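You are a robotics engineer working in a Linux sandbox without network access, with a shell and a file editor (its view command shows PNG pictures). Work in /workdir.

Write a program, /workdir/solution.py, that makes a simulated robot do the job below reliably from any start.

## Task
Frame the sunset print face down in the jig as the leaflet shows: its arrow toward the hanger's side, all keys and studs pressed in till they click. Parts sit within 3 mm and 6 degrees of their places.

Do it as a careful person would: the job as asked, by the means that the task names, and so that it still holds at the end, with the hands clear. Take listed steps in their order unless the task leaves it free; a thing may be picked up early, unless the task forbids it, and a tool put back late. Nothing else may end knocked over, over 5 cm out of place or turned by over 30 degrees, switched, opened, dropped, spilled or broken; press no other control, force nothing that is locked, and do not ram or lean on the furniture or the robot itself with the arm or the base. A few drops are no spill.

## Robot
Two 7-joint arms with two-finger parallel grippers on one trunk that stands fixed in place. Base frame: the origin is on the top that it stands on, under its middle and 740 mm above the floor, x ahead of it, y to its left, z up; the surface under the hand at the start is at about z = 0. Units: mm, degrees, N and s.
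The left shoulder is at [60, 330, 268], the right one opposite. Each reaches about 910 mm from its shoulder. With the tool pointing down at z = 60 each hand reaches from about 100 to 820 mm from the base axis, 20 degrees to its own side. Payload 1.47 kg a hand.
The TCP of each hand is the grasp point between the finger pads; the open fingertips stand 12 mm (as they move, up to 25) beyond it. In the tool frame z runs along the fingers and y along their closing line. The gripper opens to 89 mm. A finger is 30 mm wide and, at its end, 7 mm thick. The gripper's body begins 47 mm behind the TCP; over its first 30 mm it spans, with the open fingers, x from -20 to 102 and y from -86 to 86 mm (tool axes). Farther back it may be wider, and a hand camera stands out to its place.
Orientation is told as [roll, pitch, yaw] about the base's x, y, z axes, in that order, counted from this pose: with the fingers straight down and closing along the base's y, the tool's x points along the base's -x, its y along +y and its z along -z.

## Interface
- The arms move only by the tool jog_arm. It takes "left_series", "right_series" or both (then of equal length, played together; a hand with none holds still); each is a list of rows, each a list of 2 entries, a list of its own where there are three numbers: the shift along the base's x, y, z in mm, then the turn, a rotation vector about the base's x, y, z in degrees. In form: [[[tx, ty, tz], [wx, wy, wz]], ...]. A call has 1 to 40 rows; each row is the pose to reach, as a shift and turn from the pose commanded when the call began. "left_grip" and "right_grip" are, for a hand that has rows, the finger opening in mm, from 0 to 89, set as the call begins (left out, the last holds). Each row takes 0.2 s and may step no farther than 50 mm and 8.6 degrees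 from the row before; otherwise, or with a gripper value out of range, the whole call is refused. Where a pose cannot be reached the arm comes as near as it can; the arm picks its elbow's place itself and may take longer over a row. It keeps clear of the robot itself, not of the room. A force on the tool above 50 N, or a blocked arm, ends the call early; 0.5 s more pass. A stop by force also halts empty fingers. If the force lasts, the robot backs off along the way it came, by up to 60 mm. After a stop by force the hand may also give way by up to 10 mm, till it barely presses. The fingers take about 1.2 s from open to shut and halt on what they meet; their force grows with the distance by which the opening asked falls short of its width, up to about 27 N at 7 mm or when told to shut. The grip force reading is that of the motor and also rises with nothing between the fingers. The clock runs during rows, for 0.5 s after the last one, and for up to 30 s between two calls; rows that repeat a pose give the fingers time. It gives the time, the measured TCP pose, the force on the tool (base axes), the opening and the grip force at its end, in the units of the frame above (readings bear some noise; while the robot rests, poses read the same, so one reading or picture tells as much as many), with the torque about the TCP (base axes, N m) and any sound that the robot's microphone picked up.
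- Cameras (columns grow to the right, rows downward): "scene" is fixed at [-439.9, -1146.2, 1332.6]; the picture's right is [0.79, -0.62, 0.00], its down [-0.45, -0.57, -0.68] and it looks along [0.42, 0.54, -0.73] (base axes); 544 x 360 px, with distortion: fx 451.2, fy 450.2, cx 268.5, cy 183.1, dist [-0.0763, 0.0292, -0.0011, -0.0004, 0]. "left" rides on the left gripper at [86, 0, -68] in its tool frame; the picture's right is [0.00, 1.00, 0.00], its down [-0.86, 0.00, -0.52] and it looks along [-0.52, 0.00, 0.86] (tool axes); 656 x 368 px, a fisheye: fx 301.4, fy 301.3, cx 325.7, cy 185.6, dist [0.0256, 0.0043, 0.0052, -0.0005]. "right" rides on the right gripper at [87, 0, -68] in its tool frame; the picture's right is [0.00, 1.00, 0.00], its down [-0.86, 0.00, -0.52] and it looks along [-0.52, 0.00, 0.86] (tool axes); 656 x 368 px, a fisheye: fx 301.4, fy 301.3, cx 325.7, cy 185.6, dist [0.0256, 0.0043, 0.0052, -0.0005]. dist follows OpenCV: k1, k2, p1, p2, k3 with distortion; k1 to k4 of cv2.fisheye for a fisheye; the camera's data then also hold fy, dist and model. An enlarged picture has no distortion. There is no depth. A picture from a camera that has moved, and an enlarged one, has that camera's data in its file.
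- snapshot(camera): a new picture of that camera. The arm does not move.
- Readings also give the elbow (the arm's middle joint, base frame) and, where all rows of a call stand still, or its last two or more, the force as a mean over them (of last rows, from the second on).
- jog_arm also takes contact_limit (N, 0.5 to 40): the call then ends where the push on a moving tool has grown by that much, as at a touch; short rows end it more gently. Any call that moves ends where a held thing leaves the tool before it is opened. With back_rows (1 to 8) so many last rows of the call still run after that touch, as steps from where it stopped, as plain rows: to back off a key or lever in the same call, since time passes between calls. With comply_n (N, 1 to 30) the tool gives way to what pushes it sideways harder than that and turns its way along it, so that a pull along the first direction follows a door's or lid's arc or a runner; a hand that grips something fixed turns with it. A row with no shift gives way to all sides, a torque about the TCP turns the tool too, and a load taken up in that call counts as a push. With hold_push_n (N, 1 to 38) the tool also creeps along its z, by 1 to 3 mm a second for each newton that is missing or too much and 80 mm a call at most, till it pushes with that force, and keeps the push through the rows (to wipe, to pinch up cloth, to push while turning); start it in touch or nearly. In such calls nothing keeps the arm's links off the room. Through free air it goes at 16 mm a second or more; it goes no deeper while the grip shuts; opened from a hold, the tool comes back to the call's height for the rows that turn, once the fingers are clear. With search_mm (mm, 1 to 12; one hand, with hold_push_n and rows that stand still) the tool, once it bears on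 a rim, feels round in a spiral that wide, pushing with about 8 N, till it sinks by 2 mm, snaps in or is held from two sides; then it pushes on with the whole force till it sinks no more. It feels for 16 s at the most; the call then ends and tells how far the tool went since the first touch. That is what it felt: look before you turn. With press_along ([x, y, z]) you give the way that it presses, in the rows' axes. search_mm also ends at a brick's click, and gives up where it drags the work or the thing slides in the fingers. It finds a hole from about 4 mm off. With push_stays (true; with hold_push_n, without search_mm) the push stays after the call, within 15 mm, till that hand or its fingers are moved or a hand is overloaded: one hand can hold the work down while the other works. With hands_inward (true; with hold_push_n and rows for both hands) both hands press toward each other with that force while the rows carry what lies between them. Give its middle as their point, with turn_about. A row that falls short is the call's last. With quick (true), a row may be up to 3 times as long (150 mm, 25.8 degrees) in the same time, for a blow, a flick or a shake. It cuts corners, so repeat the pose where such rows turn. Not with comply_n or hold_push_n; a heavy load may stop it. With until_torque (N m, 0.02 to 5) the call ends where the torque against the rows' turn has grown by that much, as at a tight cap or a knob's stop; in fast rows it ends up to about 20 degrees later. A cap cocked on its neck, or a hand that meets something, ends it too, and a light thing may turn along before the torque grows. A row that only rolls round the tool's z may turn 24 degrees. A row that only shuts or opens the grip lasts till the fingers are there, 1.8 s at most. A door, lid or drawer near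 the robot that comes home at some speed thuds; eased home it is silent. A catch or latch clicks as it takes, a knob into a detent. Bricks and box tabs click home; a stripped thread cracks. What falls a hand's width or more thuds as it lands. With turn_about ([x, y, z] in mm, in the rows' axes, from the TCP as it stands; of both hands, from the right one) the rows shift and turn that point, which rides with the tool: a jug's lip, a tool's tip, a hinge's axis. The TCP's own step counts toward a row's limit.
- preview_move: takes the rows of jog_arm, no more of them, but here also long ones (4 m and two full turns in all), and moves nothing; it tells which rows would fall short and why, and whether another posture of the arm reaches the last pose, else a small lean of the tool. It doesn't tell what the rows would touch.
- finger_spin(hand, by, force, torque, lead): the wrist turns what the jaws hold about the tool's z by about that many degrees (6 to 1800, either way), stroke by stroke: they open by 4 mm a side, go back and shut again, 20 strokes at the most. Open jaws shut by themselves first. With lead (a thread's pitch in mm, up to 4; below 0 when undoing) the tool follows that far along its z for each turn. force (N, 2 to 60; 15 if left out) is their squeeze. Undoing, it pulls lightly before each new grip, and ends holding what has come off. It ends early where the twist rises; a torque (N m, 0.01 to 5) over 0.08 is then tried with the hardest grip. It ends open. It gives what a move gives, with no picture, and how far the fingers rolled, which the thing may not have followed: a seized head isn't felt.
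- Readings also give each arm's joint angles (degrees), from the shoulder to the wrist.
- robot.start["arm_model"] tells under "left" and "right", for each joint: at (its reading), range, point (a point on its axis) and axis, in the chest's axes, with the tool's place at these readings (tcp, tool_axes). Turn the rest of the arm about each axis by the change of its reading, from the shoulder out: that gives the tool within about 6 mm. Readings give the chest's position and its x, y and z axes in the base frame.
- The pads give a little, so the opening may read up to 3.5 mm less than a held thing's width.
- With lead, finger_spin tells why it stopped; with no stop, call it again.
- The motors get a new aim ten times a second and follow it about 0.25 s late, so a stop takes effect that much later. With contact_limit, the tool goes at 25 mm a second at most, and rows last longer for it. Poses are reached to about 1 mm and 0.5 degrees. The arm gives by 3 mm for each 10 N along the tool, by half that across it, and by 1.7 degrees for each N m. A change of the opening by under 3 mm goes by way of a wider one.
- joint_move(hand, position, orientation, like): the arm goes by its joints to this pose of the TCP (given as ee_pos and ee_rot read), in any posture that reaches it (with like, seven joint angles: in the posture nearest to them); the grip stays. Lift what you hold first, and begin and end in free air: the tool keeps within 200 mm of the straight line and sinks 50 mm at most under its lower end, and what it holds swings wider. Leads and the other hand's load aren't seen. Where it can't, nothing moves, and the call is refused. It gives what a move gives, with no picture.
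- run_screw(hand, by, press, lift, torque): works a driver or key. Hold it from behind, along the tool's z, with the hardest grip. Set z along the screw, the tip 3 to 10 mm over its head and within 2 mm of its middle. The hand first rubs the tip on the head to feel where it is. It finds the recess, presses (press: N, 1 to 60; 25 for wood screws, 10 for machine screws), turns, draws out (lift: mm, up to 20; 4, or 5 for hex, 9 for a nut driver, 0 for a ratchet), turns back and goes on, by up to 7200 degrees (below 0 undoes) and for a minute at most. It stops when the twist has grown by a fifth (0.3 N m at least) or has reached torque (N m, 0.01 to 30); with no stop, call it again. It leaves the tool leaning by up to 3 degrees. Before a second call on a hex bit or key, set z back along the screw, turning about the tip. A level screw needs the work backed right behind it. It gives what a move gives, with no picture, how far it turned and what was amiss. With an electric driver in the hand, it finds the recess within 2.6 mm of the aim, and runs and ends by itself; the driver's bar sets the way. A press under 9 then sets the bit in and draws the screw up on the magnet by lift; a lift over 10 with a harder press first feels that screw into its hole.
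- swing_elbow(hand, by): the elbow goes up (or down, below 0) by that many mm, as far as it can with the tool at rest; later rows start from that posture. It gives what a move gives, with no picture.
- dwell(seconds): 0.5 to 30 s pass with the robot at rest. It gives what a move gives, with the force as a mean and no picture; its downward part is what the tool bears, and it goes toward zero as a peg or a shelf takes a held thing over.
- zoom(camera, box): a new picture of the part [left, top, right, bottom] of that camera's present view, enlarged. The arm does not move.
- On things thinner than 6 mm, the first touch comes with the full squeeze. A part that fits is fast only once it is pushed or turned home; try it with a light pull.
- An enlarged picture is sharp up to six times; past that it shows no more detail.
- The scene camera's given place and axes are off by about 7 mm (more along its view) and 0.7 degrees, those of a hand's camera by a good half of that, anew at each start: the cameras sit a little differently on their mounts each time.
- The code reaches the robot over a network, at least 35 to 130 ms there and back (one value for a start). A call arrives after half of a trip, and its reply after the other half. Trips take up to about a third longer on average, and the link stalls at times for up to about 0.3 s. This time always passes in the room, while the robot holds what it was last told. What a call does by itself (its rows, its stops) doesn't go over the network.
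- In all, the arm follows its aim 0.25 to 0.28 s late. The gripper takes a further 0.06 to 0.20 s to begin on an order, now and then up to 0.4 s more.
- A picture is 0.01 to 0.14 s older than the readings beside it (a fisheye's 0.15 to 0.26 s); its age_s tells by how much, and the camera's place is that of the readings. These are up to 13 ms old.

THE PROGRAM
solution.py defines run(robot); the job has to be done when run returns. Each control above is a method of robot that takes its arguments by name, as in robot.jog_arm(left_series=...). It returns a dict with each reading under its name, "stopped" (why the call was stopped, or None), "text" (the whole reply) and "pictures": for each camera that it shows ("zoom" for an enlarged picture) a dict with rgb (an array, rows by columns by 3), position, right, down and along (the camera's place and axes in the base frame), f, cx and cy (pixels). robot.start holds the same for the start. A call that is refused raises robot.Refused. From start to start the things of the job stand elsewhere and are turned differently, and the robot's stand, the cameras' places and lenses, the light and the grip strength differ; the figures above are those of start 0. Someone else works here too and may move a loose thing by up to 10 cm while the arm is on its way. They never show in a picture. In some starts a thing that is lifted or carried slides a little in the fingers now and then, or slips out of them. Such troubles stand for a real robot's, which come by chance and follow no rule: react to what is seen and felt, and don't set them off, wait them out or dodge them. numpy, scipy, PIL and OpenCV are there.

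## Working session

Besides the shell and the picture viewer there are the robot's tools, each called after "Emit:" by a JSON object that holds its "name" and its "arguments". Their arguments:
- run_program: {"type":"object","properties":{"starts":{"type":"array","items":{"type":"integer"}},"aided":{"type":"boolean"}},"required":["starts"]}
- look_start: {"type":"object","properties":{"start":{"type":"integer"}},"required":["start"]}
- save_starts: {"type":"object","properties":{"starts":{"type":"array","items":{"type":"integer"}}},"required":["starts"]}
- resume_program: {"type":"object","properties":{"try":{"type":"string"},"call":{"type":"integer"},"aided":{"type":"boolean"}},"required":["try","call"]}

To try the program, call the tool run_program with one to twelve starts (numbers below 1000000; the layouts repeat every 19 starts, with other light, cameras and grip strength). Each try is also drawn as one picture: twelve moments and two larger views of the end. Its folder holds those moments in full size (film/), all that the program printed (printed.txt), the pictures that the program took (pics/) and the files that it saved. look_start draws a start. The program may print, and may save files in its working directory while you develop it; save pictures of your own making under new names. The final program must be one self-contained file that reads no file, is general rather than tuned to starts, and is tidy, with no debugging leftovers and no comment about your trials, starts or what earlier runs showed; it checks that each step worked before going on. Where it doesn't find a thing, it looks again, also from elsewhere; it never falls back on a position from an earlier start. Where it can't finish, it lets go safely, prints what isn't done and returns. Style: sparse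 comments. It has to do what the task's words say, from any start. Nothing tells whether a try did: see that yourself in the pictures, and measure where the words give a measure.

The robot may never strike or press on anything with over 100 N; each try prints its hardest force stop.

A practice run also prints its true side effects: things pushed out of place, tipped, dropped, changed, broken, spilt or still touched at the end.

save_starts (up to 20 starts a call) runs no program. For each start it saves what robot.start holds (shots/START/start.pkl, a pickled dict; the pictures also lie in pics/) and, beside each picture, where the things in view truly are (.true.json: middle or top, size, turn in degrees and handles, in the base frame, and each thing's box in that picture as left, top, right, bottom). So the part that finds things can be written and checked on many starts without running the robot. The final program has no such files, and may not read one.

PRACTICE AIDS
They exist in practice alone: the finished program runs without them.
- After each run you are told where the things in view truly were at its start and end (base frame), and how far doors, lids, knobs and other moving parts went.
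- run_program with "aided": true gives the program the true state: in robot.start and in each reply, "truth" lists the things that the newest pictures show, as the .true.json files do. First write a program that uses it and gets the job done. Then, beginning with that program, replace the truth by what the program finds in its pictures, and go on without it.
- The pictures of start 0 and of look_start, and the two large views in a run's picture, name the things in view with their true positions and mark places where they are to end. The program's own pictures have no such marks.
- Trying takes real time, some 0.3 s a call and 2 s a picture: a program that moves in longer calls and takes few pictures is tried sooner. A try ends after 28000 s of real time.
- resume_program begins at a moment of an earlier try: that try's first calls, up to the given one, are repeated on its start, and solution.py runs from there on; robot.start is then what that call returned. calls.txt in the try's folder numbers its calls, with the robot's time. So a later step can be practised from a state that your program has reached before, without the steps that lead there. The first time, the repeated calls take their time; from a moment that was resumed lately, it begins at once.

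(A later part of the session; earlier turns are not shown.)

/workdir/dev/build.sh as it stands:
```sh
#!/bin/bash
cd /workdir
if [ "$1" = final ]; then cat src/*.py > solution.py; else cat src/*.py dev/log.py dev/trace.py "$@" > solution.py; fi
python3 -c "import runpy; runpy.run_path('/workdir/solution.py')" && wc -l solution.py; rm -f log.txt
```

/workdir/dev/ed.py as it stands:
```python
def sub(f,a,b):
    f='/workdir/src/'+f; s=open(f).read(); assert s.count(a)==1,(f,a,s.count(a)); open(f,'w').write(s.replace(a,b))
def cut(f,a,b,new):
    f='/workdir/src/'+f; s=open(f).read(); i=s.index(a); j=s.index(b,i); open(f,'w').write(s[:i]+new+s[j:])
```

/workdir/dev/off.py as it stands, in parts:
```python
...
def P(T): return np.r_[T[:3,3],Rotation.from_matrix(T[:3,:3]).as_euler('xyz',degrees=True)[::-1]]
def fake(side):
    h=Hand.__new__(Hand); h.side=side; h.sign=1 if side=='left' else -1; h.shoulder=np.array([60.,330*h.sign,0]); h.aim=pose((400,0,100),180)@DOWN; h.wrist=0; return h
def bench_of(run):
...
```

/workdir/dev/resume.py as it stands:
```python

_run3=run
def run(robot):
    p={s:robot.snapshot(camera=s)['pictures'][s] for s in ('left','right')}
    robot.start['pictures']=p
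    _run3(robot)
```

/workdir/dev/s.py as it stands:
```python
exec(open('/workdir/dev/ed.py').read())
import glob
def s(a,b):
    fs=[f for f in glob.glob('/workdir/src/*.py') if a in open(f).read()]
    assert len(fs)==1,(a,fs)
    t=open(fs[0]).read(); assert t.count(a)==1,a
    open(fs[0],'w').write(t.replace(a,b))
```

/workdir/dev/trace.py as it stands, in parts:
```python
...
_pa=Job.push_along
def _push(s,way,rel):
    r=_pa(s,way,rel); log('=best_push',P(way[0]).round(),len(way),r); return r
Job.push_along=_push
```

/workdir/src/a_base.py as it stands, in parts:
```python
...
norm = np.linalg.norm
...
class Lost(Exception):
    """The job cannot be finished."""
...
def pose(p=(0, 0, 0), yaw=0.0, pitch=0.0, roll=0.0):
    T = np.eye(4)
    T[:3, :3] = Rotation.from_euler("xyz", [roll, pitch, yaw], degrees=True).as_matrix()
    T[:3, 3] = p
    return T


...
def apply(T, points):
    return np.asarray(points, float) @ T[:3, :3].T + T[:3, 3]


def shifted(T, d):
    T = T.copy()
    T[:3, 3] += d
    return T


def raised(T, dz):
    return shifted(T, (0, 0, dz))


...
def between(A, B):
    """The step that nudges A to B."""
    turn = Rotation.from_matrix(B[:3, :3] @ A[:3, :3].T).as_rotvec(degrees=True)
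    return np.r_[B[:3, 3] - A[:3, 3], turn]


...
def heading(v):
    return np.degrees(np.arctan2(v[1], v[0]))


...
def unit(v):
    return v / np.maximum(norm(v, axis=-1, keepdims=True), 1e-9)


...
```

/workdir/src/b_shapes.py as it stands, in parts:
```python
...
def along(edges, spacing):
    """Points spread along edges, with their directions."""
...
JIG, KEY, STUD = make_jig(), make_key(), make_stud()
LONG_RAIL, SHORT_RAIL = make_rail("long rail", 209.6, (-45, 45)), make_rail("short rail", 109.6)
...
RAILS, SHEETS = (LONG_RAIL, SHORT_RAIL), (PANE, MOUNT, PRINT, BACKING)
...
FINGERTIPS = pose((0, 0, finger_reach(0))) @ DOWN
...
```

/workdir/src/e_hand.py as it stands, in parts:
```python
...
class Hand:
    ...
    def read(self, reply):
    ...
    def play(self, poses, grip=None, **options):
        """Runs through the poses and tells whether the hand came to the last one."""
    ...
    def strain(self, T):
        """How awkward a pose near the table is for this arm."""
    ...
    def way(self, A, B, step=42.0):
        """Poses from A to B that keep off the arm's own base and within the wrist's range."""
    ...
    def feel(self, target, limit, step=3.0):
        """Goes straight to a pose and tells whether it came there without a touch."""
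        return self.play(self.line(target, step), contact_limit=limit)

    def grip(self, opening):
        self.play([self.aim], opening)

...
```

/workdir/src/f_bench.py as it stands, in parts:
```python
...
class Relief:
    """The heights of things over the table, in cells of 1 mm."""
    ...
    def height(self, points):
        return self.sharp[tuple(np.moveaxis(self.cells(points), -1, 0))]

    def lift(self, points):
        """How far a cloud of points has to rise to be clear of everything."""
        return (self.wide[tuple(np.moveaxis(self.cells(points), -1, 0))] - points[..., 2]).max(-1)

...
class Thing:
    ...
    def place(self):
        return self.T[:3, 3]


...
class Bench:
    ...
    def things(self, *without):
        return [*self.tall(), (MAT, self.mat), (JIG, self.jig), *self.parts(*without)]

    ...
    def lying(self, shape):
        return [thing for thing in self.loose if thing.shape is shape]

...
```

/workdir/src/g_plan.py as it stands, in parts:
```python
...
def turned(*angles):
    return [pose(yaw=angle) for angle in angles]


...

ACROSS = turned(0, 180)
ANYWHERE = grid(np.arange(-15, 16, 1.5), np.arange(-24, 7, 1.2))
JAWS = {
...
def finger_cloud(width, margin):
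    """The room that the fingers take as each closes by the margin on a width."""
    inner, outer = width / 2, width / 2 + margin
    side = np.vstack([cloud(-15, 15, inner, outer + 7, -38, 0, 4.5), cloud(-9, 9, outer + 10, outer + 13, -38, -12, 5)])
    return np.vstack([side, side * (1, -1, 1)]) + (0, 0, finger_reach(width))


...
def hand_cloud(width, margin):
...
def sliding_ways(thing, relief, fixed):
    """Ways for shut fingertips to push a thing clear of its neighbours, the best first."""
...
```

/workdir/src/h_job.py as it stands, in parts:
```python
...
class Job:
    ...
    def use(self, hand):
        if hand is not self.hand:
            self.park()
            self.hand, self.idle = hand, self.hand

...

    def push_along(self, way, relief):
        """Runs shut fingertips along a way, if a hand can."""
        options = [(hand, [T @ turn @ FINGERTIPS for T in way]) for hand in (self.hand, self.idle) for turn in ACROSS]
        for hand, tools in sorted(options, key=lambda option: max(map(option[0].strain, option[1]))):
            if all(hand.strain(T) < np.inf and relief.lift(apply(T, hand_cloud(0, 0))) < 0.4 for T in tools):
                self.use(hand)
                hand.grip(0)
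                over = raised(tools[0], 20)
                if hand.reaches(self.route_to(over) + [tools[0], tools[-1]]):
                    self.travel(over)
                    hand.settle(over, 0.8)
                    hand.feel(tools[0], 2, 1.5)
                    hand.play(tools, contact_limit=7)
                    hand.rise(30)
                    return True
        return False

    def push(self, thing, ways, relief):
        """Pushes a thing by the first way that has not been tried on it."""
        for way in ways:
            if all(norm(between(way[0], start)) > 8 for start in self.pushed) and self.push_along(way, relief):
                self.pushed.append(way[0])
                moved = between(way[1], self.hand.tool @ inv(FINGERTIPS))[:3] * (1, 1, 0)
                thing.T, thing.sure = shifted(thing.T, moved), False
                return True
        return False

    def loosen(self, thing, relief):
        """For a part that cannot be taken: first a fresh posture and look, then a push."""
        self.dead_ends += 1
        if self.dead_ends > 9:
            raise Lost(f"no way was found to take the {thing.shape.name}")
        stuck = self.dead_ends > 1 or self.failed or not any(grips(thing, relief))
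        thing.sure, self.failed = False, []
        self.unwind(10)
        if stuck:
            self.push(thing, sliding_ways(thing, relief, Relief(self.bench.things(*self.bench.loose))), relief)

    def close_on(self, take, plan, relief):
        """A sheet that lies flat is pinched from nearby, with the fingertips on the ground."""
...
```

Emit:
{"name": "run_program", "arguments": {"starts": [178], "aided": true}}

```text
start 178: the program ran to its end; ended at 40 s after 222 calls; force stops 0; side effects: none; picture: runs/028_start178/film.png
truly, at the start (base frame, mm): framing jig middle [412.0, 115.0, 19.0], turned -90.0 degrees; long mitred rail middle [272.0, 115.0, 18.0], turned -90.0 degrees; short mitred rail middle [368.0, -275.0, 9.0], turned 8.0 degrees; long mitred rail middle [207.0, 115.0, 18.0], turned -90.0 degrees; short mitred rail middle [195.0, -270.0, 9.0], turned -9.0 degrees; narrow pane middle [303.0, 365.0, 18.0], turned -90.0 degrees; window mount middle [479.0, 365.0, 18.0], turned -90.0 degrees; sunset print middle [215.0, 365.0, 19.0], turned -90.0 degrees; frame backing middle [391.0, 365.0, 20.0], turned -90.0 degrees; butterfly key middle [189.0, -46.0, 16.0], turned 173.0 degrees; butterfly key middle [491.0, -135.0, 16.0], turned 18.0 degrees; butterfly key middle [158.0, -210.0, 7.0], turned -134.0 degrees; butterfly key middle [486.0, -83.0, 16.0], turned 9.0 degrees; press stud middle [402.0, -101.0, 19.0], turned -69.0 degrees; press stud middle [196.0, -107.0, 19.0], turned 57.0 degrees; press stud middle [420.0, -52.0, 19.0], turned 129.0 degrees
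truly, at the end (base frame, mm): framing jig middle [412.0, 115.0, 19.0], turned -90.0 degrees; long mitred rail middle [272.0, 115.0, 18.0], turned -90.0 degrees; short mitred rail middle [368.0, -275.0, 9.0], turned 8.0 degrees; long mitred rail middle [207.0, 115.0, 18.0], turned -90.0 degrees; short mitred rail middle [195.0, -270.0, 9.0], turned -9.0 degrees; narrow pane middle [303.0, 365.0, 18.0], turned -90.0 degrees; window mount middle [479.0, 365.0, 18.0], turned -90.0 degrees; sunset print middle [215.0, 365.0, 19.0], turned -90.0 degrees; frame backing middle [391.0, 365.0, 20.0], turned -90.0 degrees; butterfly key middle [189.0, -46.0, 16.0], turned 173.0 degrees; butterfly key middle [491.0, -135.0, 16.0], turned 18.0 degrees; butterfly key middle [158.0, -210.0, 7.0], turned -134.0 degrees; butterfly key middle [486.0, -83.0, 16.0], turned 9.0 degrees; press stud middle [402.0, -101.0, 19.0], turned -69.0 degrees; press stud middle [196.0, -107.0, 19.0], turned 57.0 degrees; press stud middle [420.0, -52.0, 19.0], turned 129.0 degrees
right -40 cam27:115(3/3 robot's body NOP) away45:105(6/6 robot's body NOP) away54:115(6/6 robot's body alt) away63:115(6/6 robot's body alt) side+:105(6/6 robot's body NOP) side-:105(4/4 robot's body NOP)
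right -9 cam27:105(3/3 robot's body NOP) away45:105(7/7 robot's body NOP) away54:105(7/7 robot's body alt) away63:95(7/7 robot's body NOP) side+:115(5/5 robot's body NOP) side-:105(4/4 robot's body NOP)
right 20 cam27:95(3/3 robot's body NOP) away45:95(8/8 robot's body alt) away54:95(8/8 robot's body alt) away63:95(8/8 robot's body alt) side+:105(4/4 robot's body NOP) side-:105(5/5 robot's body NOP)
right 50 cam27:105(3/3 robot's body NOP) away45:95(6/6 robot's body NOP) away54:95(6/6 robot's body NOP) away63:95(6/6 robot's body NOP) side+:105(3/3 robot's body NOP) side-:105(6/6 robot's body NOP)
right 80 cam27:105(4/4 robot's body NOP) away45:115(5/5 robot's body alt) away54:115(5/5 robot's body alt) away63:115(5/5 robot's body alt) side+:105(3/3 robot's body NOP) side-:105(7/7 robot's body NOP)
left -40 cam27:None(4/5 is stretched NOP) away45:None(9/10 is stretched NOP) away54:None(8/10 is stretched NOP) away63:None(8/10 is stretched NOP) side+:None(6/7 is stretched NOP) side-:None(4/5 is stretched NOP)
left -9 cam27:105(5/5 robot's body NOP) away45:None(8/9 is stretched alt) away54:None(8/9 is stretched NOP) away63:None(8/9 is stretched NOP) side+:115(6/6 robot's body NOP) side-:115(6/6 robot's body NOP)
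left 20 cam27:95(5/5 robot's body NOP) away45:95(8/8 robot's body NOP) away54:95(8/8 robot's body alt) away63:95(8/8 robot's body alt) side+:115(5/5 robot's body alt) side-:None(7/17 is stretched alt)
left 50 cam27:105(5/5 robot's body NOP) away45:105(7/7 robot's body alt) away54:95(7/7 robot's body NOP) away63:95(7/7 robot's body NOP) side+:115(5/5 robot's body NOP) side-:115(10/10 robot's body NOP)
left 80 cam27:115(6/6 robot's body NOP) away45:105(6/6 robot's body NOP) away54:105(6/6 robot's body NOP) away63:105(7/7 robot's body NOP) side+:115(5/5 robot's body NOP) side-:105(9/9 robot's body NOP)
```

```bash
cd /workdir && cat > /tmp/e1.py <<'E'
exec(open('/workdir/dev/s.py').read())
s('''def rolling_ways(rail, relief):''','''def dragging_ways(thing, relief):
    """Ways for leaning fingertips to draw a thing out of a tight spot by its top, the best first."""
    body = apply(thing.T, thing.shape.corners)
    top, ways = body[body[:, 2] > body[:, 2].max() - 1], []
    for turn, lean in itertools.product(range(0, 360, 20), (27, 54)):
        steps = np.outer(range(0, 64, 4), pose(yaw=turn)[:3, 0])
        front = top[np.argmax(top @ steps[-1])]
        start = pose(front + 8 * unit(top.mean(0) - front) - (0, 0, 3), turn, lean) @ pose((-15, 0, 0))
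        if relief.lift(body + steps[-1]) < 1:
            ways.append((relief.height(body + steps[:, None]).mean(), [shifted(start, step) for step in steps]))
    return [way for _, way in sorted(ways, key=lambda pair: pair[0])[:8]]


def rolling_ways(rail, relief):''')
s('''                    hand.play(tools, contact_limit=7)
''','''                    above = max(0, hand.aim[2, 3] - tools[0][2, 3] - 1)
                    hand.play([raised(T, above) for T in tools], contact_limit=7)
''')
s('''            self.push(thing, sliding_ways(thing, relief, Relief(self.bench.things(*self.bench.loose))), relief)
''','''            fixed = Relief(self.bench.things(*self.bench.loose))
            self.push(thing, sliding_ways(thing, relief, fixed) + dragging_ways(thing, relief), relief)
''')
E
python3 /tmp/e1.py; cat > /tmp/p3.py <<'E'
exec(open('/workdir/dev/off.py').read())
import time
b=bench_of('022_start140')
r=[t for t in b.lying(SHORT_RAIL) if t.place[0]<250][0]
r.T=shifted(r.T,(-76,-24,0))
H=[fake('right'),fake('left')]
rel=Relief(b.things(r))
print(len(sliding_ways(r,rel,Relief(b.things(*b.loose)))))
for w in dragging_ways(r,rel):
    print(P(w[0]).round(),norm(w[0][:2,3]-(60,-330)).round(),[(round(float(max(h.strain(T@t@FINGERTIPS) for T in w)),1),round(float(max(rel.lift(apply(T@t@FINGERTIPS,hand_cloud(0,0))) for T in w)),1)) for h in H for t in ACROSS])
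E
OMP_NUM_THREADS=1 python3 /tmp/p3.py; cat > dev/stop_keys.py <<'E'

_step2=Job.step
def _cap2(s,shape):
    if shape is KEY or s.dead_ends>3: raise Lost('dev stop')
    return _step2(s,shape)
Job.step=_cap2
E
dev/build.sh dev/stop_keys.py dev/resume.py
```

```text
0
[ 132. -300.   22.   40.   27.    0.] 78.0 [(inf, 211.3), (1.8, -14.6), (2.2, 211.3), (3.1, -14.6)]
[ 135. -297.   27.   40.   54.    0.] 82.0 [(inf, -15.0), (0.0, 36.0), (0.1, -15.0), (0.9, 36.0)]
[ 151. -320.   22.   20.   27.    0.] 92.0 [(inf, 202.6), (0.2, -15.0), (2.3, 202.6), (2.5, -15.0)]
[ 155. -318.   27.   20.   54.    0.] 96.0 [(inf, -15.0), (0.0, 33.0), (2.6, -15.0), (2.7, 33.0)]
[ 101. -297.   22.  100.   27.    0.] 53.0 [(inf, 311.1), (inf, 311.1), (6.6, 311.1), (inf, 311.1)]
[ 101. -293.   27.  100.   54.    0.] 55.0 [(2.5, 304.6), (0.0, 304.6), (0.0, 304.6), (inf, 304.6)]
[ 106. -295.   22.  120.   27.    0.] 57.0 [(inf, 311.1), (inf, 311.1), (8.1, 311.1), (10.4, 311.1)]
[ 103. -291.   27.  120.   54.   -0.] 58.0 [(2.0, 304.6), (0.1, 304.6), (0.0, 304.6), (2.3, 304.6)]
2065 solution.py
```

Emit:
{"name": "resume_program", "arguments": {"try": "025_start178", "call": 163}}

```text
start 178: the program ran to its end; ended at 774 s after 171 calls; force stops 0; side effects: none; picture: runs/029_start178/film.png
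truly, at the start (base frame, mm): framing jig middle [412.0, 115.0, 19.0], turned -90.0 degrees; long mitred rail middle [272.0, 115.0, 18.0], turned -90.0 degrees; short mitred rail middle [368.0, -275.0, 9.0], turned 8.0 degrees; long mitred rail middle [207.0, 115.0, 18.0], turned -90.0 degrees; short mitred rail middle [195.0, -270.0, 9.0], turned -9.0 degrees; narrow pane middle [303.0, 365.0, 18.0], turned -90.0 degrees; window mount middle [479.0, 365.0, 18.0], turned -90.0 degrees; sunset print middle [215.0, 365.0, 19.0], turned -90.0 degrees; frame backing middle [391.0, 365.0, 20.0], turned -90.0 degrees; butterfly key middle [189.0, -46.0, 16.0], turned 173.0 degrees; butterfly key middle [491.0, -135.0, 16.0], turned 18.0 degrees; butterfly key middle [158.0, -210.0, 7.0], turned -134.0 degrees; butterfly key middle [486.0, -83.0, 16.0], turned 9.0 degrees; press stud middle [402.0, -101.0, 19.0], turned -69.0 degrees; press stud middle [196.0, -107.0, 19.0], turned 57.0 degrees; press stud middle [420.0, -52.0, 19.0], turned 129.0 degrees
truly, at the end (base frame, mm): framing jig middle [412.0, 115.0, 19.0], turned -90.0 degrees; long mitred rail middle [372.0, 115.0, 30.0], turned -90.0 degrees; short mitred rail middle [413.0, 25.0, 30.0], turned 0.0 degrees; long mitred rail middle [452.0, 116.0, 30.0], turned 90.0 degrees; short mitred rail middle [122.0, -291.0, 9.0], turned -13.0 degrees; narrow pane middle [303.0, 365.0, 18.0], turned -90.0 degrees; window mount middle [479.0, 365.0, 18.0], turned -90.0 degrees; sunset print middle [215.0, 365.0, 19.0], turned -90.0 degrees; frame backing middle [391.0, 365.0, 20.0], turned -90.0 degrees; butterfly key middle [189.0, -46.0, 16.0], turned 173.0 degrees; butterfly key middle [491.0, -135.0, 16.0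], turned 18.0 degrees; butterfly key middle [158.0, -210.0, 7.0], turned -134.0 degrees; butterfly key middle [486.0, -83.0, 16.0], turned 9.0 degrees; press stud middle [402.0, -101.0, 19.0], turned -69.0 degrees; press stud middle [196.0, -107.0, 19.0], turned 57.0 degrees; press stud middle [420.0, -52.0, 19.0], turned 129.0 degrees
Looking again: the short rail is not where it was.
Not done: short rail, short rail, key, key, key, key, pane, mount, print, backing, stud, stud, stud, stud. Stopped at the first of these, as dev stop.
```

```bash
cd /workdir; d=$(ls -d runs/*_start178 | tail -1); grep -v "^   #[0-9]* t[0-9]* [lr] \|zoom v" $d/log.txt | cut -c1-230 | tail -n +9 | head -70; grep -B9 "=best_push.*True" $d/log.txt | cut -c1-260
```

```text
PICK <short rail [ 118.8 -295.3 9. -9.2 0. -0. ] s1 f0>
   #55 t483 joint_move {'hand': 'right', 'position': [340.0, -330.0, 370.0], 'orientation': [0.0, -1.2722218725854067e-14, 180.0], 'like': [40, -45, -35, 126, -25, 95, 25]} -> [340.1, -329.9, 370.0] [-0.1, 0.3, -180.0] J[42.6, -44
   #57 preview right hand would fall short: row 4, 5, 6 (row 4: the arm would meet the robot's body; short by 34.0 mm and 3.0 degrees; no clear posture reaches the last pose from here)
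   #60 preview left hand would fall short: row 9, 10, 11 (row 9: the arm would meet the robot's body; short by 42.0 mm and 3.0 degrees; no clear posture reaches the last pose from here)
=choose_plan ->
LOOSEN <short rail [ 118.8 -295.3 9. -9.2 0. -0. ] s1 f1>
   #62 t493 joint_move {'hand': 'left', 'position': [340.0, 330.0, 370.0], 'orientation': [0.0, -1.2722218725854067e-14, 180.0], 'like': [40, -45, -35, 126, -25, 95, 25]} -> [340.3, 330.1, 369.8] [0.0, -0.1, -180.0] J[47.2, -45.4,
INSPECT <short rail [ 118.8 -295.3 9. -9.2 0. -0. ] s0 f1>
   #63 preview every row is in reach
   #66 preview every row is in reach
=recheck <key [ 158.6 -209.4 6.4 90.5 -0. 0. ] s1 f0> [v19] -> [0.96 [ 158.05 -210.15 6.41 90.48 0. 0. ]]
=review [v18 v19] -> [<short rail [ 118.5 -296.5 9. -8.6 0. -0. ] s1 f0>]
PICK <short rail [ 118.5 -296.5 9. -8.6 0. -0. ] s1 f0>
   #71 preview right hand would fall short: row 6, 7, 8 (row 6: the arm would meet the robot's body; short by 61.0 mm and 20.0 degrees; no clear posture reaches the last pose from here)
   #74 preview left hand would fall short: row 9, 10, 11 (row 9: the arm would meet the robot's body; short by 46.0 mm and 4.0 degrees; no clear posture reaches the last pose from here)
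=choose_plan ->
LOOSEN <short rail [ 118.5 -296.5 9. -8.6 0. -0. ] s1 f1>
   #76 t548 joint_move {'hand': 'left', 'position': [340.0, 330.0, 370.0], 'orientation': [0.0, -1.2722218725854067e-14, 180.0], 'like': [40, -45, -35, 126, -25, 95, 25]} -> [340.1, 330.1, 370.5] [0.1, 0.0, -180.0] J[46.9, -45.5, 
=best_push [ 139. -304.   22.   80.   27.   -0.] 16 False
   #78 preview left hand would fall short: row 8, 9, 10 (row 8: the arm would meet the robot's body; short by 46.0 mm and 0.0 degrees; another posture of the arm reaches the last pose)
   #81 preview right hand would fall short: row 8, 9, 10 (row 8: the arm would meet the robot's body; short by 48.0 mm and 0.0 degrees; another posture of the arm reaches the last pose)
=best_push [ 140. -299.   27.   80.   54.    0.] 16 False
   #83 preview right hand would fall short: row 6, 7, 8, 9, 10 (row 6: the arm would meet the robot's body; short by 9.0 mm and 3.0 degrees; another posture of the arm reaches the last pose)
   #86 preview left hand would fall short: row 9, 10, 11 (row 9: the arm would meet the robot's body; short by 29.0 mm and 4.0 degrees; another posture of the arm reaches the last pose)
=best_push [ 131. -299.   22.   40.   27.    0.] 16 False
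   #88 preview left hand would fall short: row 14, 15, 16 (row 14: the arm would meet the robot's body; short by 45.0 mm and 0.0 degrees; another posture of the arm reaches the last pose)
=best_push [ 135. -296.   27.   40.   54.    0.] 16 False
=best_push [ 101. -297.   22.  100.   27.    0.] 16 False
=best_push [ 100. -293.   27.  100.   54.    0.] 16 False
   #91 preview right hand would fall short: row 6, 7, 8 (row 6: the arm would meet the robot's body; short by 33.0 mm and 12.0 degrees; another posture of the arm reaches the last pose)
   #94 preview left hand would fall short: row 9, 10, 11 (row 9: the arm would meet the robot's body; short by 26.0 mm and 3.0 degrees; another posture of the arm reaches the last pose)
=best_push [ 151. -320.   22.   20.   27.    0.] 16 False
   #96 preview every row is in reach
=best_push [ 155. -318.   27.   20.   54.    0.] 16 True
INSPECT <short rail [ 171.9 -277.5 9. -8.6 0. -0. ] s0 f1>
   #105 preview every row is in reach
   #108 preview every row is in reach
=recheck <key [ 158.6 -209.4 6.4 90.5 -0. 0. ] s1 f0> [v20] -> [0.86 [ 158.16 -209.75 6.41 90.63 -0. 0. ]]
=review [v20 v21] -> [<short rail [ 122. -293. 9. -12.4 0. -0. ] s1 f0>]
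!! inspect Trouble the short rail is not where it was
RECOVER
LOOK_ROUND [ 202.3 -267.6 114.7]
   #113 preview every row is in reach
   #116 preview every row is in reach
=fit jig [v22] [-0.63  0.76 -0.    0.   -0.    0.26] 0.99
=recheck <stud [ 402.4 -100.7 23. -0.8 -0. -0. ] s1 f0> [v22] -> [0.73 [ 402.42 -100.3 23. -0.8 0. -0. ]]
=recheck <stud [420.4 -51.5 23. 2. -0. -0. ] s1 f0> [v22] -> [0.73 [420.17 -51.21 23. 1.99 0. -0. ]]
=recheck <key [ 491.7 -135.1 15.4 65. -0. 0. ] s1 f0> [v22] -> [0.92 [ 491.49 -134.19 15.41 62.36 -0. -0. ]]
=recheck <stud [ 196.3 -106.7 23. 2.7 -0. -0. ] s1 f0> [v22] -> [0.70 [ 196. -106.85 23. 2.68 -0. -0. ]]
=recheck <key [ 158.6 -209.4 6.4 90.5 -0. 0. ] s1 f0> [v23 v22] -> [0.81 [ 158.28 -210.03 6.41 91.98 -0. 0. ]]
=recheck <stud [113.4 -71.7 14. 4.7 -0. 0. ] s1 f0> [v22] -> [0.87 [112.76 -71.86 14. 4.74 -0. -0. ]]
=recheck <short rail [ 122. -293. 9. -12.4 0. -0. ] s1 f0> [v23 v22] -> [0.90 [ 122. -293.12 8.99 -12.33 0.01 -0. ]]
=review [v22 v23] -> []
PICK <short rail [ 122. -293. 9. -12.4 0. -0. ] s1 f0>
   #122 preview right hand would fall short: row 6, 7 (row 6: the arm would meet the robot's body; short by 35.0 mm and 0.0 degrees; no clear posture reaches the last pose from here)
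   #125 preview left hand would fall short: row 9, 10, 11 (row 9: the arm would meet the robot's body; short by 44.0 mm and 4.0 degrees; no clear posture reaches the last pose from here)
=choose_plan ->
LOOSEN <short rail [ 122. -293. 9. -12.4 0. -0. ] s1 f1>
   #128 preview right hand would fall short: row 7, 8, 9, 10 (row 7: the arm would meet the robot's body; short by 63.0 mm and 30.0 degrees; another posture of the arm reaches the last pose)
   #131 preview left hand would fall short: row 9, 10, 11 (row 9: the arm would meet the robot's body; short by 23.0 mm and 4.0 degrees; another posture of the arm reaches the last pose)
=best_push [ 135. -297.   22.   40.   27.    0.] 16 False
   #133 preview left hand would fall short: row 14, 15, 16 (row 14: the arm would meet the robot's body; short by 42.0 mm and 0.0 degrees; another posture of the arm reaches the last pose)
=best_push [ 139. -294.   27.   40.   54.    0.] 16 False
=best_push [ 105. -293.   22.  100.   27.    0.] 16 False
=best_push [ 104. -288.   27.  100.   54.    0.] 16 False
   #136 preview right hand would fall short: row 6, 7, 8 (row 6: the arm would meet the robot's body; short by 29.0 mm and 10.0 degrees; another posture of the arm reaches the last pose)
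   #139 preview left hand would fall short: row 8, 9, 10 (row 8: the arm would meet the robot's body; short by 19.0 mm and 2.0 degrees; another posture of the arm reaches the last pose)
=best_push [ 153. -319.   22.   20.   27.    0.] 16 False
=best_push [ 109. -291.   22.  120.   27.    0.] 16 False
=best_push [ 107. -287.   27.  120.   54.   -0.] 16 False
   #96 preview every row is in reach
   #97 t573 l n30 d[ -32.4 -509.3  -81.2]  -> [198.1,71.0,199.0] [-0.1,30.7,61.1] F[-0.2,-0.5,0.1] M[-0.01,0.02,-0.03] o0.0 g22.7 J[100,-72,-57,163,-34,57,-40] 
   #98 t579 l n21 d[ -24.3 -382.   -60.9]  -> [174.0,-310.2,138.7] [0.1,53.7,20.0] F[0.5,-0.1,-0.6] M[0.01,0.03,0.03] o0.0 g22.4 J[72,47,-12,75,63,81,-122] 
   #99 t580 l n7 d[  0.    0.  -76.5]  -> [173.9,-311.8,60.6] [-0.1,53.8,20.0] F[-0.6,-1.0,-0.8] M[0.01,-0.03,0.01] o0.0 g22.9 J[72,55,-13,74,67,78,-128] 
   #100 t581 l n1 d[0. 0. 0.]  -> [174.0,-311.8,60.7] [-0.1,53.8,19.9] F[-0.1,-0.3,0.0] M[-0.01,0.0,0.02] o0.0 g22.4 J[72,55,-13,74,67,78,-128] 
   #101 t582 l n1 d[-0.2  0.2  0.2]  -> [173.7,-310.6,60.7] [-0.1,53.8,20.0] F[0.2,0.1,0.1] M[0.0,-0.02,0.02] o0.0 g22.8 J[72,55,-13,74,67,78,-128] 
   #102 t586 l n14 d[  0.   0. -20.] {'contact_limit': 2} -> [173.2,-311.0,44.1] [0.0,53.8,20.0] F[-0.5,0.6,0.2] M[-0.01,-0.03,0.0] o0.0 g23.0 J[72,57,-12,74,67,77,-129] stopped in row 14 (left hand): touch
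   #103 t589 l n16 d[56.4 20.5 -1. ] {'contact_limit': 7} -> [229.9,-291.6,42.6] [-0.1,53.8,20.0] F[0.4,0.4,-0.4] M[0.04,-0.03,0.02] o0.0 g22.8 J[66,59,-12,69,64,82,-130] 
   #104 t591 l n6 d[ 0.  0. 30.]  -> [230.4,-290.9,72.5] [-0.1,53.7,19.9] F[0.1,-0.1,-0.9] M[-0.04,-0.01,0.03] o0.0 g22.7 J[66,56,-12,71,63,83,-128] 
=best_push [ 155. -318.   27.   20.   54.    0.] 16 True
```

```bash
cd /workdir && cat > /tmp/e1.py <<'E'
exec(open('/workdir/dev/s.py').read())
s('''                    hand.feel(tools[0], 2, 1.5)
                    above = max(0, hand.aim[2, 3] - tools[0][2, 3] - 1)
                    hand.play([raised(T, above) for T in tools], contact_limit=7)
''','''                    if hand.feel(tools[0], 2, 1.5):
                        hand.play(tools, contact_limit=7)
                    else:
                        level = [raised(T, hand.aim[2, 3] - T[2, 3]) for T in tools[:1] * 6 + tools]
                        hand.play(level, contact_limit=12, hold_push_n=3, press_along=[0, 0, -1])
''')
s('''"""Runs shut fingertips along a way, if a hand can."""''','''"""Runs shut fingertips along a way, if a hand can; what they come down on they draw along."""''')
s("- (0, 0, 3), turn, lean)","- (0, 0, 4), turn, lean)")
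s("key=lambda pair: pair[0])[:8]]","key=lambda pair: pair[0])[:12]]")
E
python3 /tmp/e1.py; dev/build.sh dev/stop_keys.py dev/resume.py
```

```text
2067 solution.py
```

Emit:
{"name": "resume_program", "arguments": {"try": "025_start178", "call": 163}}

```text
start 178: the program ran to its end; ended at 758 s after 157 calls; force stops 0; side effects: none; picture: runs/030_start178/film.png
truly, at the start (base frame, mm): framing jig middle [412.0, 115.0, 19.0], turned -90.0 degrees; long mitred rail middle [272.0, 115.0, 18.0], turned -90.0 degrees; short mitred rail middle [368.0, -275.0, 9.0], turned 8.0 degrees; long mitred rail middle [207.0, 115.0, 18.0], turned -90.0 degrees; short mitred rail middle [195.0, -270.0, 9.0], turned -9.0 degrees; narrow pane middle [303.0, 365.0, 18.0], turned -90.0 degrees; window mount middle [479.0, 365.0, 18.0], turned -90.0 degrees; sunset print middle [215.0, 365.0, 19.0], turned -90.0 degrees; frame backing middle [391.0, 365.0, 20.0], turned -90.0 degrees; butterfly key middle [189.0, -46.0, 16.0], turned 173.0 degrees; butterfly key middle [491.0, -135.0, 16.0], turned 18.0 degrees; butterfly key middle [158.0, -210.0, 7.0], turned -134.0 degrees; butterfly key middle [486.0, -83.0, 16.0], turned 9.0 degrees; press stud middle [402.0, -101.0, 19.0], turned -69.0 degrees; press stud middle [196.0, -107.0, 19.0], turned 57.0 degrees; press stud middle [420.0, -52.0, 19.0], turned 129.0 degrees
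truly, at the end (base frame, mm): framing jig middle [412.0, 115.0, 19.0], turned -90.0 degrees; long mitred rail middle [372.0, 115.0, 30.0], turned -90.0 degrees; short mitred rail middle [413.0, 25.0, 30.0], turned 0.0 degrees; long mitred rail middle [452.0, 116.0, 30.0], turned 90.0 degrees; short mitred rail middle [124.0, -289.0, 9.0], turned -12.0 degrees; narrow pane middle [303.0, 365.0, 18.0], turned -90.0 degrees; window mount middle [479.0, 365.0, 18.0], turned -90.0 degrees; sunset print middle [215.0, 365.0, 19.0], turned -90.0 degrees; frame backing middle [391.0, 365.0, 20.0], turned -90.0 degrees; butterfly key middle [189.0, -46.0, 16.0], turned 173.0 degrees; butterfly key middle [491.0, -135.0, 16.0], turned 18.0 degrees; butterfly key middle [158.0, -210.0, 7.0], turned -134.0 degrees; butterfly key middle [486.0, -83.0, 16.0], turned 9.0 degrees; press stud middle [402.0, -101.0, 19.0], turned -69.0 degrees; press stud middle [196.0, -107.0, 19.0], turned 57.0 degrees; press stud middle [420.0, -52.0, 19.0], turned 129.0 degrees
Looking again: the short rail is not where it was.
Not done: short rail, short rail, key, key, key, key, pane, mount, print, backing, stud, stud, stud, stud. Stopped at the first of these, as dev stop.
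```

```bash
cd /workdir; d=$(ls -d runs/*_start178 | tail -1); grep -v "^   #\|=recheck\|best_push.*False" $d/log.txt | cut -c1-230 | tail -n +7 | head -50; grep -B4 "=best_push.*True" $d/log.txt | cut -c1-400
```

```text
PICK <short rail [ 119.3 -294.8 9. -9.2 0. -0. ] s1 f0>
=choose_plan ->
LOOSEN <short rail [ 119.3 -294.8 9. -9.2 0. -0. ] s1 f1>
INSPECT <short rail [ 119.3 -294.8 9. -9.2 0. -0. ] s0 f1>
=review [v18 v19] -> [<short rail [ 117.7 -296.8 7.9 -8.8 -0.3 0.2] s1 f0>]
PICK <short rail [ 117.7 -296.8 7.9 -8.8 -0.3 0.2] s1 f0>
=choose_plan ->
LOOSEN <short rail [ 117.7 -296.8 7.9 -8.8 -0.3 0.2] s1 f1>
INSPECT <short rail [ 117.7 -296.8 7.9 -8.8 -0.3 0.2] s0 f1>
=review [v20 v21] -> [<short rail [ 118.7 -296. 9. -8.7 0. -0. ] s1 f0>]
PICK <short rail [ 118.7 -296. 9. -8.7 0. -0. ] s1 f0>
=choose_plan ->
LOOSEN <short rail [ 118.7 -296. 9. -8.7 0. -0. ] s1 f1>
=best_push [ 155. -318.   26.   20.   54.    0.] 16 True
INSPECT <short rail [ 170.4 -277.3 9. -8.7 0. -0. ] s0 f1>
=review [v22 v23] -> [<short rail [ 123.2 -291.6 9. -12. 0. -0. ] s1 f0>]
!! inspect Trouble the short rail is not where it was
RECOVER
LOOK_ROUND [ 199.8 -268.6 113.8]
=review [v24 v25] -> []
PICK <short rail [ 123.2 -291.6 9. -12. 0. -0. ] s1 f0>
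=choose_plan ->
LOOSEN <short rail [ 123.2 -291.6 9. -12. 0. -0. ] s1 f1>
END 758.0 cpu 341
   #112 t638 l n1 d[-0.2  0.2 -0.3]  -> [173.3,-310.3,60.3] [-0.2,53.7,20.0] F[0.5,-0.7,0.7] M[0.0,-0.02,-0.03] o0.0 g22.6 J[71,54,-11,75,66,76,-128] 
   #113 t641 l n14 d[  0.   0. -20.] {'contact_limit': 2} -> [173.6,-311.5,44.4] [-0.2,53.7,20.0] F[0.5,0.4,0.6] M[0.03,0.01,-0.03] o0.0 g22.8 J[71,56,-10,74,66,76,-129] stopped in row 14 (left hand): touch
   #114 t646 l n22 d[56.4 20.5  0. ] {'contact_limit': 12,'hold_push_n': 3,'press_along': [0,0,-1]} -> [229.5,-290.6,29.7] [-0.3,53.6,19.9] F[0.0,0.5,0.4] M[-0.02,0.0,0.02] o0.0 g23.0 J[65,60,-10,70,63,80,-131] 
   #115 t648 l n6 d[ 0.  0. 30.]  -> [228.8,-290.7,60.7] [-0.2,53.6,19.9] F[0.9,1.0,0.5] M[0.01,0.0,0.01] o0.0 g22.9 J[65,56,-10,71,62,81,-129] 
=best_push [ 155. -318.   26.   20.   54.    0.] 16 True
```

```bash
cd /workdir && cat > /tmp/e1.py <<'E'
exec(open('/workdir/dev/s.py').read())
t=open('/workdir/src/g_plan.py').read()
a=t.index('def dragging_ways'); b=t.index('def rolling_ways')
t=t[:a]+'''def dragging_ways(rail, relief):
    """Ways for leaning fingertips to nip a rail's end and draw it out of a tight spot, the firmest first."""
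    body, half, ways = apply(rail.T, rail.shape.corners), rail.shape.corners[:, 0].max(), []
    for depth, end, lean in itertools.product((18, 10, 4), (1, -1), (27, 54)):
        out = end * rail.T[:3, 0] * (1, 1, 0)
        start = pose(apply(rail.T, (end * (half - depth), 1, 0)), heading(out), lean)
        steps = np.outer(range(0, 84, 4), out)
        level = relief.lift(apply(start @ FINGERTIPS, finger_cloud(0, NIP / 2)) + steps[:, None]).max()
        if level < 6 and relief.lift(body + steps[-1]) < 1:
            ways.append([shifted(start, step + (0, 0, level + 1.5)) for step in steps])
    return ways


'''+t[b:]
open('/workdir/src/g_plan.py','w').write(t)
s('ACROSS = turned(0, 180)\n','NIP = 40\nACROSS = turned(0, 180)\n')
s('''                    if hand.feel(tools[0], 2, 1.5):
                        hand.play(tools, contact_limit=7)
                    else:
                        level = [raised(T, hand.aim[2, 3] - T[2, 3]) for T in tools[:1] * 6 + tools]
                        hand.play(level, contact_limit=12, hold_push_n=3, press_along=[0, 0, -1])
''','''                    hand.feel(tools[0], 2, 1.5)
                    hand.grip(0)
                    hand.play(tools, contact_limit=7)
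                    hand.grip(opening)
''')
s('''    def push_along(self, way, relief):
        """Runs shut fingertips along a way, if a hand can; what they come down on they draw along."""''','''    def push_along(self, way, relief, opening):
        """Comes down with an opening and runs the shut fingertips along a way, if a hand can."""
        room = hand_cloud(0, opening / 2)''')
s("relief.lift(apply(T, hand_cloud(0, 0))) < 0.4 for T in tools):\n                self.use(hand)\n                hand.grip(0)","relief.lift(apply(T, room)) < 0.4 for T in tools):\n                self.use(hand)\n                hand.grip(opening)")
s('''    def push(self, thing, ways, relief):''','''    def push(self, thing, ways, relief, opening=0):''')
s('''            if all(norm(between(way[0], start)) > 8 for start in self.pushed) and self.push_along(way, relief):''','''            untried = all(norm(between(way[0], start)) > 8 for start in self.pushed)
            if untried and self.push_along(way, relief, opening):''')
s('''        if stuck:
            fixed = Relief(self.bench.things(*self.bench.loose))
            self.push(thing, sliding_ways(thing, relief, fixed) + dragging_ways(thing, relief), relief)
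''','''        fixed = Relief(self.bench.things(*self.bench.loose))
        if stuck and not self.push(thing, sliding_ways(thing, relief, fixed), relief) and thing.shape in RAILS:
            self.push(thing, dragging_ways(thing, relief), relief, NIP)
''')
t=open('/workdir/dev/trace.py').read().replace('def _push(s,way,rel):\n    r=_pa(s,way,rel)','def _push(s,way,rel,o):\n    r=_pa(s,way,rel,o)'); open('/workdir/dev/trace.py','w').write(t)
E
python3 /tmp/e1.py; sed -i 's/hand_cloud(0,0)/hand_cloud(0,20)/' /tmp/p3.py; OMP_NUM_THREADS=1 python3 /tmp/p3.py; dev/build.sh dev/stop_keys.py dev/resume.py
```

```text
0
[ 156. -301.    8.   -9.   27.    0.] 100.0 [(3.1, 216.1), (0.0, -1.5), (inf, 216.1), (inf, -1.5)]
[ 156. -301.   14.   -9.   54.   -0.] 100.0 [(3.2, -1.5), (0.0, 46.5), (inf, -1.5), (inf, 46.5)]
[ 163. -303.    8.   -9.   27.    0.] 107.0 [(3.2, 211.8), (0.0, -1.5), (inf, 211.8), (inf, -1.5)]
[ 163. -303.   14.   -9.   54.   -0.] 107.0 [(3.2, -1.5), (0.0, 46.5), (inf, -1.5), (inf, 46.5)]
[ 169. -304.    8.   -9.   27.    0.] 112.0 [(3.2, 211.8), (0.0, -1.5), (inf, 211.8), (inf, -1.5)]
[ 169. -304.   14.   -9.   54.   -0.] 112.0 [(3.3, -1.5), (0.0, 46.5), (inf, -1.5), (inf, 46.5)]
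2069 solution.py
```

Emit:
{"name": "resume_program", "arguments": {"try": "025_start178", "call": 163}}

```text
start 178: the program ran to its end; ended at 713 s after 147 calls; force stops 0; side effects: none; picture: runs/031_start178/film.png
truly, at the start (base frame, mm): framing jig middle [412.0, 115.0, 19.0], turned -90.0 degrees; long mitred rail middle [272.0, 115.0, 18.0], turned -90.0 degrees; short mitred rail middle [368.0, -275.0, 9.0], turned 8.0 degrees; long mitred rail middle [207.0, 115.0, 18.0], turned -90.0 degrees; short mitred rail middle [195.0, -270.0, 9.0], turned -9.0 degrees; narrow pane middle [303.0, 365.0, 18.0], turned -90.0 degrees; window mount middle [479.0, 365.0, 18.0], turned -90.0 degrees; sunset print middle [215.0, 365.0, 19.0], turned -90.0 degrees; frame backing middle [391.0, 365.0, 20.0], turned -90.0 degrees; butterfly key middle [189.0, -46.0, 16.0], turned 173.0 degrees; butterfly key middle [491.0, -135.0, 16.0], turned 18.0 degrees; butterfly key middle [158.0, -210.0, 7.0], turned -134.0 degrees; butterfly key middle [486.0, -83.0, 16.0], turned 9.0 degrees; press stud middle [402.0, -101.0, 19.0], turned -69.0 degrees; press stud middle [196.0, -107.0, 19.0], turned 57.0 degrees; press stud middle [420.0, -52.0, 19.0], turned 129.0 degrees
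truly, at the end (base frame, mm): framing jig middle [412.0, 115.0, 19.0], turned -90.0 degrees; long mitred rail middle [372.0, 115.0, 30.0], turned -90.0 degrees; short mitred rail middle [412.0, 25.0, 30.0], turned 0.0 degrees; long mitred rail middle [452.0, 115.0, 30.0], turned 90.0 degrees; short mitred rail middle [412.0, 204.0, 30.0], turned 180.0 degrees; narrow pane middle [303.0, 365.0, 18.0], turned -90.0 degrees; window mount middle [479.0, 365.0, 18.0], turned -90.0 degrees; sunset print middle [215.0, 365.0, 19.0], turned -90.0 degrees; frame backing middle [391.0, 365.0, 20.0], turned -90.0 degrees; butterfly key middle [189.0, -46.0, 16.0], turned 173.0 degrees; butterfly key middle [491.0, -135.0, 16.0], turned 18.0 degrees; butterfly key middle [158.0, -210.0, 7.0], turned -134.0 degrees; butterfly key middle [486.0, -83.0, 16.0], turned 9.0 degrees; press stud middle [402.0, -101.0, 19.0], turned -69.0 degrees; press stud middle [196.0, -107.0, 19.0], turned 57.0 degrees; press stud middle [420.0, -52.0, 19.0], turned 129.0 degrees
Not done: key, key, key, key, pane, mount, print, backing, stud, stud, stud, stud. Stopped at the first of these, as dev stop.
```

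```bash
cd /workdir; d=$(ls -d runs/*_start178 | tail -1); grep -v "^   #\|=recheck\|best_push.*False" $d/log.txt | cut -c1-230 | tail -n +7 | head -50; grep -B6 "=best_push.*True" $d/log.txt | cut -c1-300
```

```text
=review [v17 v18] -> [<long rail [454.3 115.6 30. 90. 0. 0. ] s1 f0> <short rail [412.3 23. 29.7 -0. -0.2 0.7] s1 f0>]
SECURE <long rail [454.3 115.6 30. 90. 0. 0. ] s1 f0>
SECURE <short rail [412.3 23. 29.7 -0. -0.2 0.7] s1 f0>
PICK <short rail [ 118.7 -295.3 9. -9.3 0. -0. ] s1 f0>
=choose_plan ->
LOOSEN <short rail [ 118.7 -295.3 9. -9.3 0. -0. ] s1 f1>
INSPECT <short rail [ 118.7 -295.3 9. -9.3 0. -0. ] s0 f1>
=review [v21 v22] -> [<short rail [ 118.4 -296.5 9. -8.9 0. -0. ] s1 f0>]
PICK <short rail [ 118.4 -296.5 9. -8.9 0. -0. ] s1 f0>
=choose_plan ->
LOOSEN <short rail [ 118.4 -296.5 9. -8.9 0. -0. ] s1 f1>
=best_push [ 163. -302.    8.   -9.   27.   -0.] 21 True
INSPECT <short rail [ 193.1 -308.4 9. -8.9 0. -0. ] s0 f1>
=review [v23 v24] -> [<short rail [ 194. -302.8 9. -6.5 -0. 0. ] s1 f0> <key [ 158.5 -209.8 6.4 91.3 0. 0. ] s1 f0>]
PICK <short rail [ 194. -302.8 9. -6.5 -0. 0. ] s1 f0>
=choose_plan -> Plan(c9.2 right w26 m8.0 tip[0. 0. 3.6] Goal([412.3 207.2 30. 180. 0. 0. ] slot) put[405. 207. 58. -0. -18. -0.])
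=in_fingers v26 -> [[ 0.94 -0.01 30.51 0.15 17.53 179.87] 0.97]
INSERT Goal([412.3 207.2 30. 180. 0. 0. ] slot)
=in_fingers v27 -> [[ 0.97 -0.03 30.53 0.15 17.59 179.74] 0.83]
=fit jig [v27] [-0.31 -0.39  0.    0.    0.   -0.04] 0.96
SECURE <short rail [412.1 206.8 30. 179.9 -0. 0. ] s1 f0>
END 713.0 cpu 248
   #92 t610 r n1 d[-0.3 -0.2  0.1]  -> [173.8,-304.5,49.4] [0.0,-26.8,171.4] F[0.6,0.0,-1.2] M[-0.01,-0.01,-0.02] o40.1 g0.1 J[40,-37,-48,175,-24,63,30] 
   #93 t613 r n14 d[  0.   0. -20.] {'contact_limit': 2} -> [173.2,-305.2,29.5] [0.0,-26.8,171.4] F[0.3,0.2,0.4] M[0.0,0.01,0.01] o40.1 g0.1 J[42,-31,-52,176,-24,55,28] 
   #94 t615 r n1 d[0. 0. 0.] {'right_grip': 0.0} -> [173.2,-305.2,29.6] [0.0,-26.9,171.4] F[-1.0,-0.2,0.5] M[0.02,0.01,0.03] o13.8 g27.5 J[42,-31,-52,176,-24,55,28] 
   #95 t619 r n21 d[ 79.  -12.3   0. ] {'contact_limit': 7} -> [253.4,-316.8,30.3] [0.1,-26.8,171.4] F[0.4,0.2,0.7] M[-0.02,0.0,0.01] o13.8 g27.7 J[60,-12,-63,161,-8,51,15] 
   #96 t621 r n1 d[0. 0. 0.] {'right_grip': 40.0} -> [253.4,-316.9,30.2] [0.1,-26.8,171.4] F[-0.6,-1.0,-0.8] M[0.01,-0.03,0.01] o40.1 g0.2 J[60,-12,-63,161,-8,51,15] 
   #97 t622 r n6 d[ 0.  0. 30.]  -> [252.3,-316.6,60.7] [0.0,-26.8,171.4] F[0.3,-0.6,-0.1] M[-0.01,0.0,-0.02] o40.1 g0.1 J[53,-21,-56,160,-14,60,22] 
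=best_push [ 163. -302.    8.   -9.   27.   -0.] 21 True
```

```bash
cd /workdir && awk 'length>120 {print FILENAME": "FNR}' src/*.py; dev/build.sh final; diff /tmp/solution_025.py solution.py
```

```text
1986 solution.py
340c340
<             return cv2.dilate(np.float32(self.only(colour).rgb[..., 0] > 40), disc(7))
---
>             return cv2.dilate(np.float32(self.only(colour).rgb > 40), disc(7))
371,372c371,372
<             self.filtered[colour] = copy.copy(self)
<             self.filtered[colour].rgb = cv2.GaussianBlur(np.dstack([100 * patches] * 3), (0, 0), 0.8)
---
>             twin = self.filtered[colour] = copy.copy(self)
>             twin.rgb, twin.filtered = cv2.GaussianBlur(100 * patches, (0, 0), 0.8), {}
406c406
<     profile = np.sqrt(profile + 8)
---
>     profile = np.sqrt(np.atleast_3d(profile) + 8)
538c538
<         self.views, self.pixels = views, [view.pixels(points) for view in views]
---
>         self.views, self.pixels = views, [np.float32(view.pixels(points)) for view in views]
555,556c555,559
<     scores = [score_at(yaw) for yaw in yaws]
<     top, which = np.max(scores, axis=0), np.argmax(scores, axis=0)
---
>     top, turn = np.zeros((2, *CHART.shape[:2]))
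>     for yaw in yaws:
>         score = score_at(yaw)
>         turn[score > top] = yaw
>         np.maximum(top, score, out=top)
561c564
<             spots.append(pose((*CHART[i, j], z), yaws[which[i, j]]))
---
>             spots.append(pose((*CHART[i, j], z), turn[i, j]))
636c639
<         walnut = sample(view.only("walnut").rgb, uv)[..., 0] > 50
---
>         walnut = sample(view.only("walnut").rgb, uv) > 50
928,930c931,932
<                 planes = solid.planes @ inv(T)
<                 planes = planes[planes[:, 2] > 0.2]
<                 top = (-((cells + self.CORNER) @ planes[:, :2].T + planes[:, 3]) / planes[:, 2]).min(1)
---
>                 (x, y), planes = np.float64(cells + self.CORNER).T, solid.planes @ inv(T)
>                 top = functools.reduce(np.minimum, ((a * x + b * y + d) / -c for a, b, c, d in planes if c > 0.2))
1039a1042,1045
>     def ground(self):
>         """What a loose part can lie on."""
>         return Relief([(shape, T) for shape, T in self.things() if shape is not STAND])
> 
1076c1082
<         relief, found = Relief(self.things()), []
---
>         relief, found = self.ground(), []
1093c1099
<         relief = Relief(self.things())
---
>         relief = self.ground()
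1165a1172
> NIP = 40
1170c1177
<     SHORT_RAIL: rail_jaws(28, 0.37, (0, 9, -9, 22, -22)),
---
>     SHORT_RAIL: rail_jaws(28, 0.37, (0, 8, -8, 15, -15, 22, -22)),
1333a1341,1353
> def dragging_ways(rail, relief):
>     """Ways for leaning fingertips to nip a rail's end and draw it out of a tight spot, the firmest first."""
>     body, half, ways = apply(rail.T, rail.shape.corners), rail.shape.corners[:, 0].max(), []
>     for depth, end, lean in itertools.product((18, 10, 4), (1, -1), (27, 54)):
>         out = end * rail.T[:3, 0] * (1, 1, 0)
>         start = pose(apply(rail.T, (end * (half - depth), 1, 0)), heading(out), lean)
>         steps = np.outer(range(0, 84, 4), out)
>         level = relief.lift(apply(start @ FINGERTIPS, finger_cloud(0, NIP / 2)) + steps[:, None]).max()
>         if level < 6 and relief.lift(body + steps[-1]) < 1:
>             ways.append([shifted(start, step + (0, 0, level + 1.5)) for step in steps])
>     return ways
> 
> 
1353a1374,1380
>     def freed(T):
>         """The stop, if one is needed, that draws the points away from something tall."""
>         for stops in (pulled(raised(T, 30), by) for by in (0, 40, 80, 120)):
>             if relief.lift(apply([T, *stops][-1], points)) < 100:
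>                 return stops
>         return []
> 
1358c1385,1386
<     options = []
---
>     head, tail, options = freed(A), freed(B) + [B], []
>     A, B = [A, *head][-1], tail[0]
1368c1396
<     return [raised(T, max(0, level - T[2, 3])) for T in stops] + [B]
---
>     return head + [raised(T, max(0, level - T[2, 3])) for T in stops] + tail
1605,1606c1633,1635
<     def push_along(self, way, relief):
<         """Runs shut fingertips along a way, if a hand can."""
---
>     def push_along(self, way, relief, opening):
>         """Comes down with an opening and runs the shut fingertips along a way, if a hand can."""
>         room = hand_cloud(0, opening / 2)
1609c1638
<             if all(hand.strain(T) < np.inf and relief.lift(apply(T, hand_cloud(0, 0))) < 0.4 for T in tools):
---
>             if all(hand.strain(T) < np.inf and relief.lift(apply(T, room)) < 0.4 for T in tools):
1611c1640
<                 hand.grip(0)
---
>                 hand.grip(opening)
1616a1646
>                     hand.grip(0)
1617a1648
>                     hand.grip(opening)
1622c1653
<     def push(self, thing, ways, relief):
---
>     def push(self, thing, ways, relief, opening=0):
1625c1656,1657
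<             if all(norm(between(way[0], start)) > 8 for start in self.pushed) and self.push_along(way, relief):
---
>             untried = all(norm(between(way[0], start)) > 8 for start in self.pushed)
>             if untried and self.push_along(way, relief, opening):
1640,1641c1672,1674
<         if stuck:
<             self.push(thing, sliding_ways(thing, relief, Relief(self.bench.things(*self.bench.loose))), relief)
---
>         fixed = Relief(self.bench.things(*self.bench.loose))
>         if stuck and not self.push(thing, sliding_ways(thing, relief, fixed), relief) and thing.shape in RAILS:
>             self.push(thing, dragging_ways(thing, relief), relief, NIP)
```

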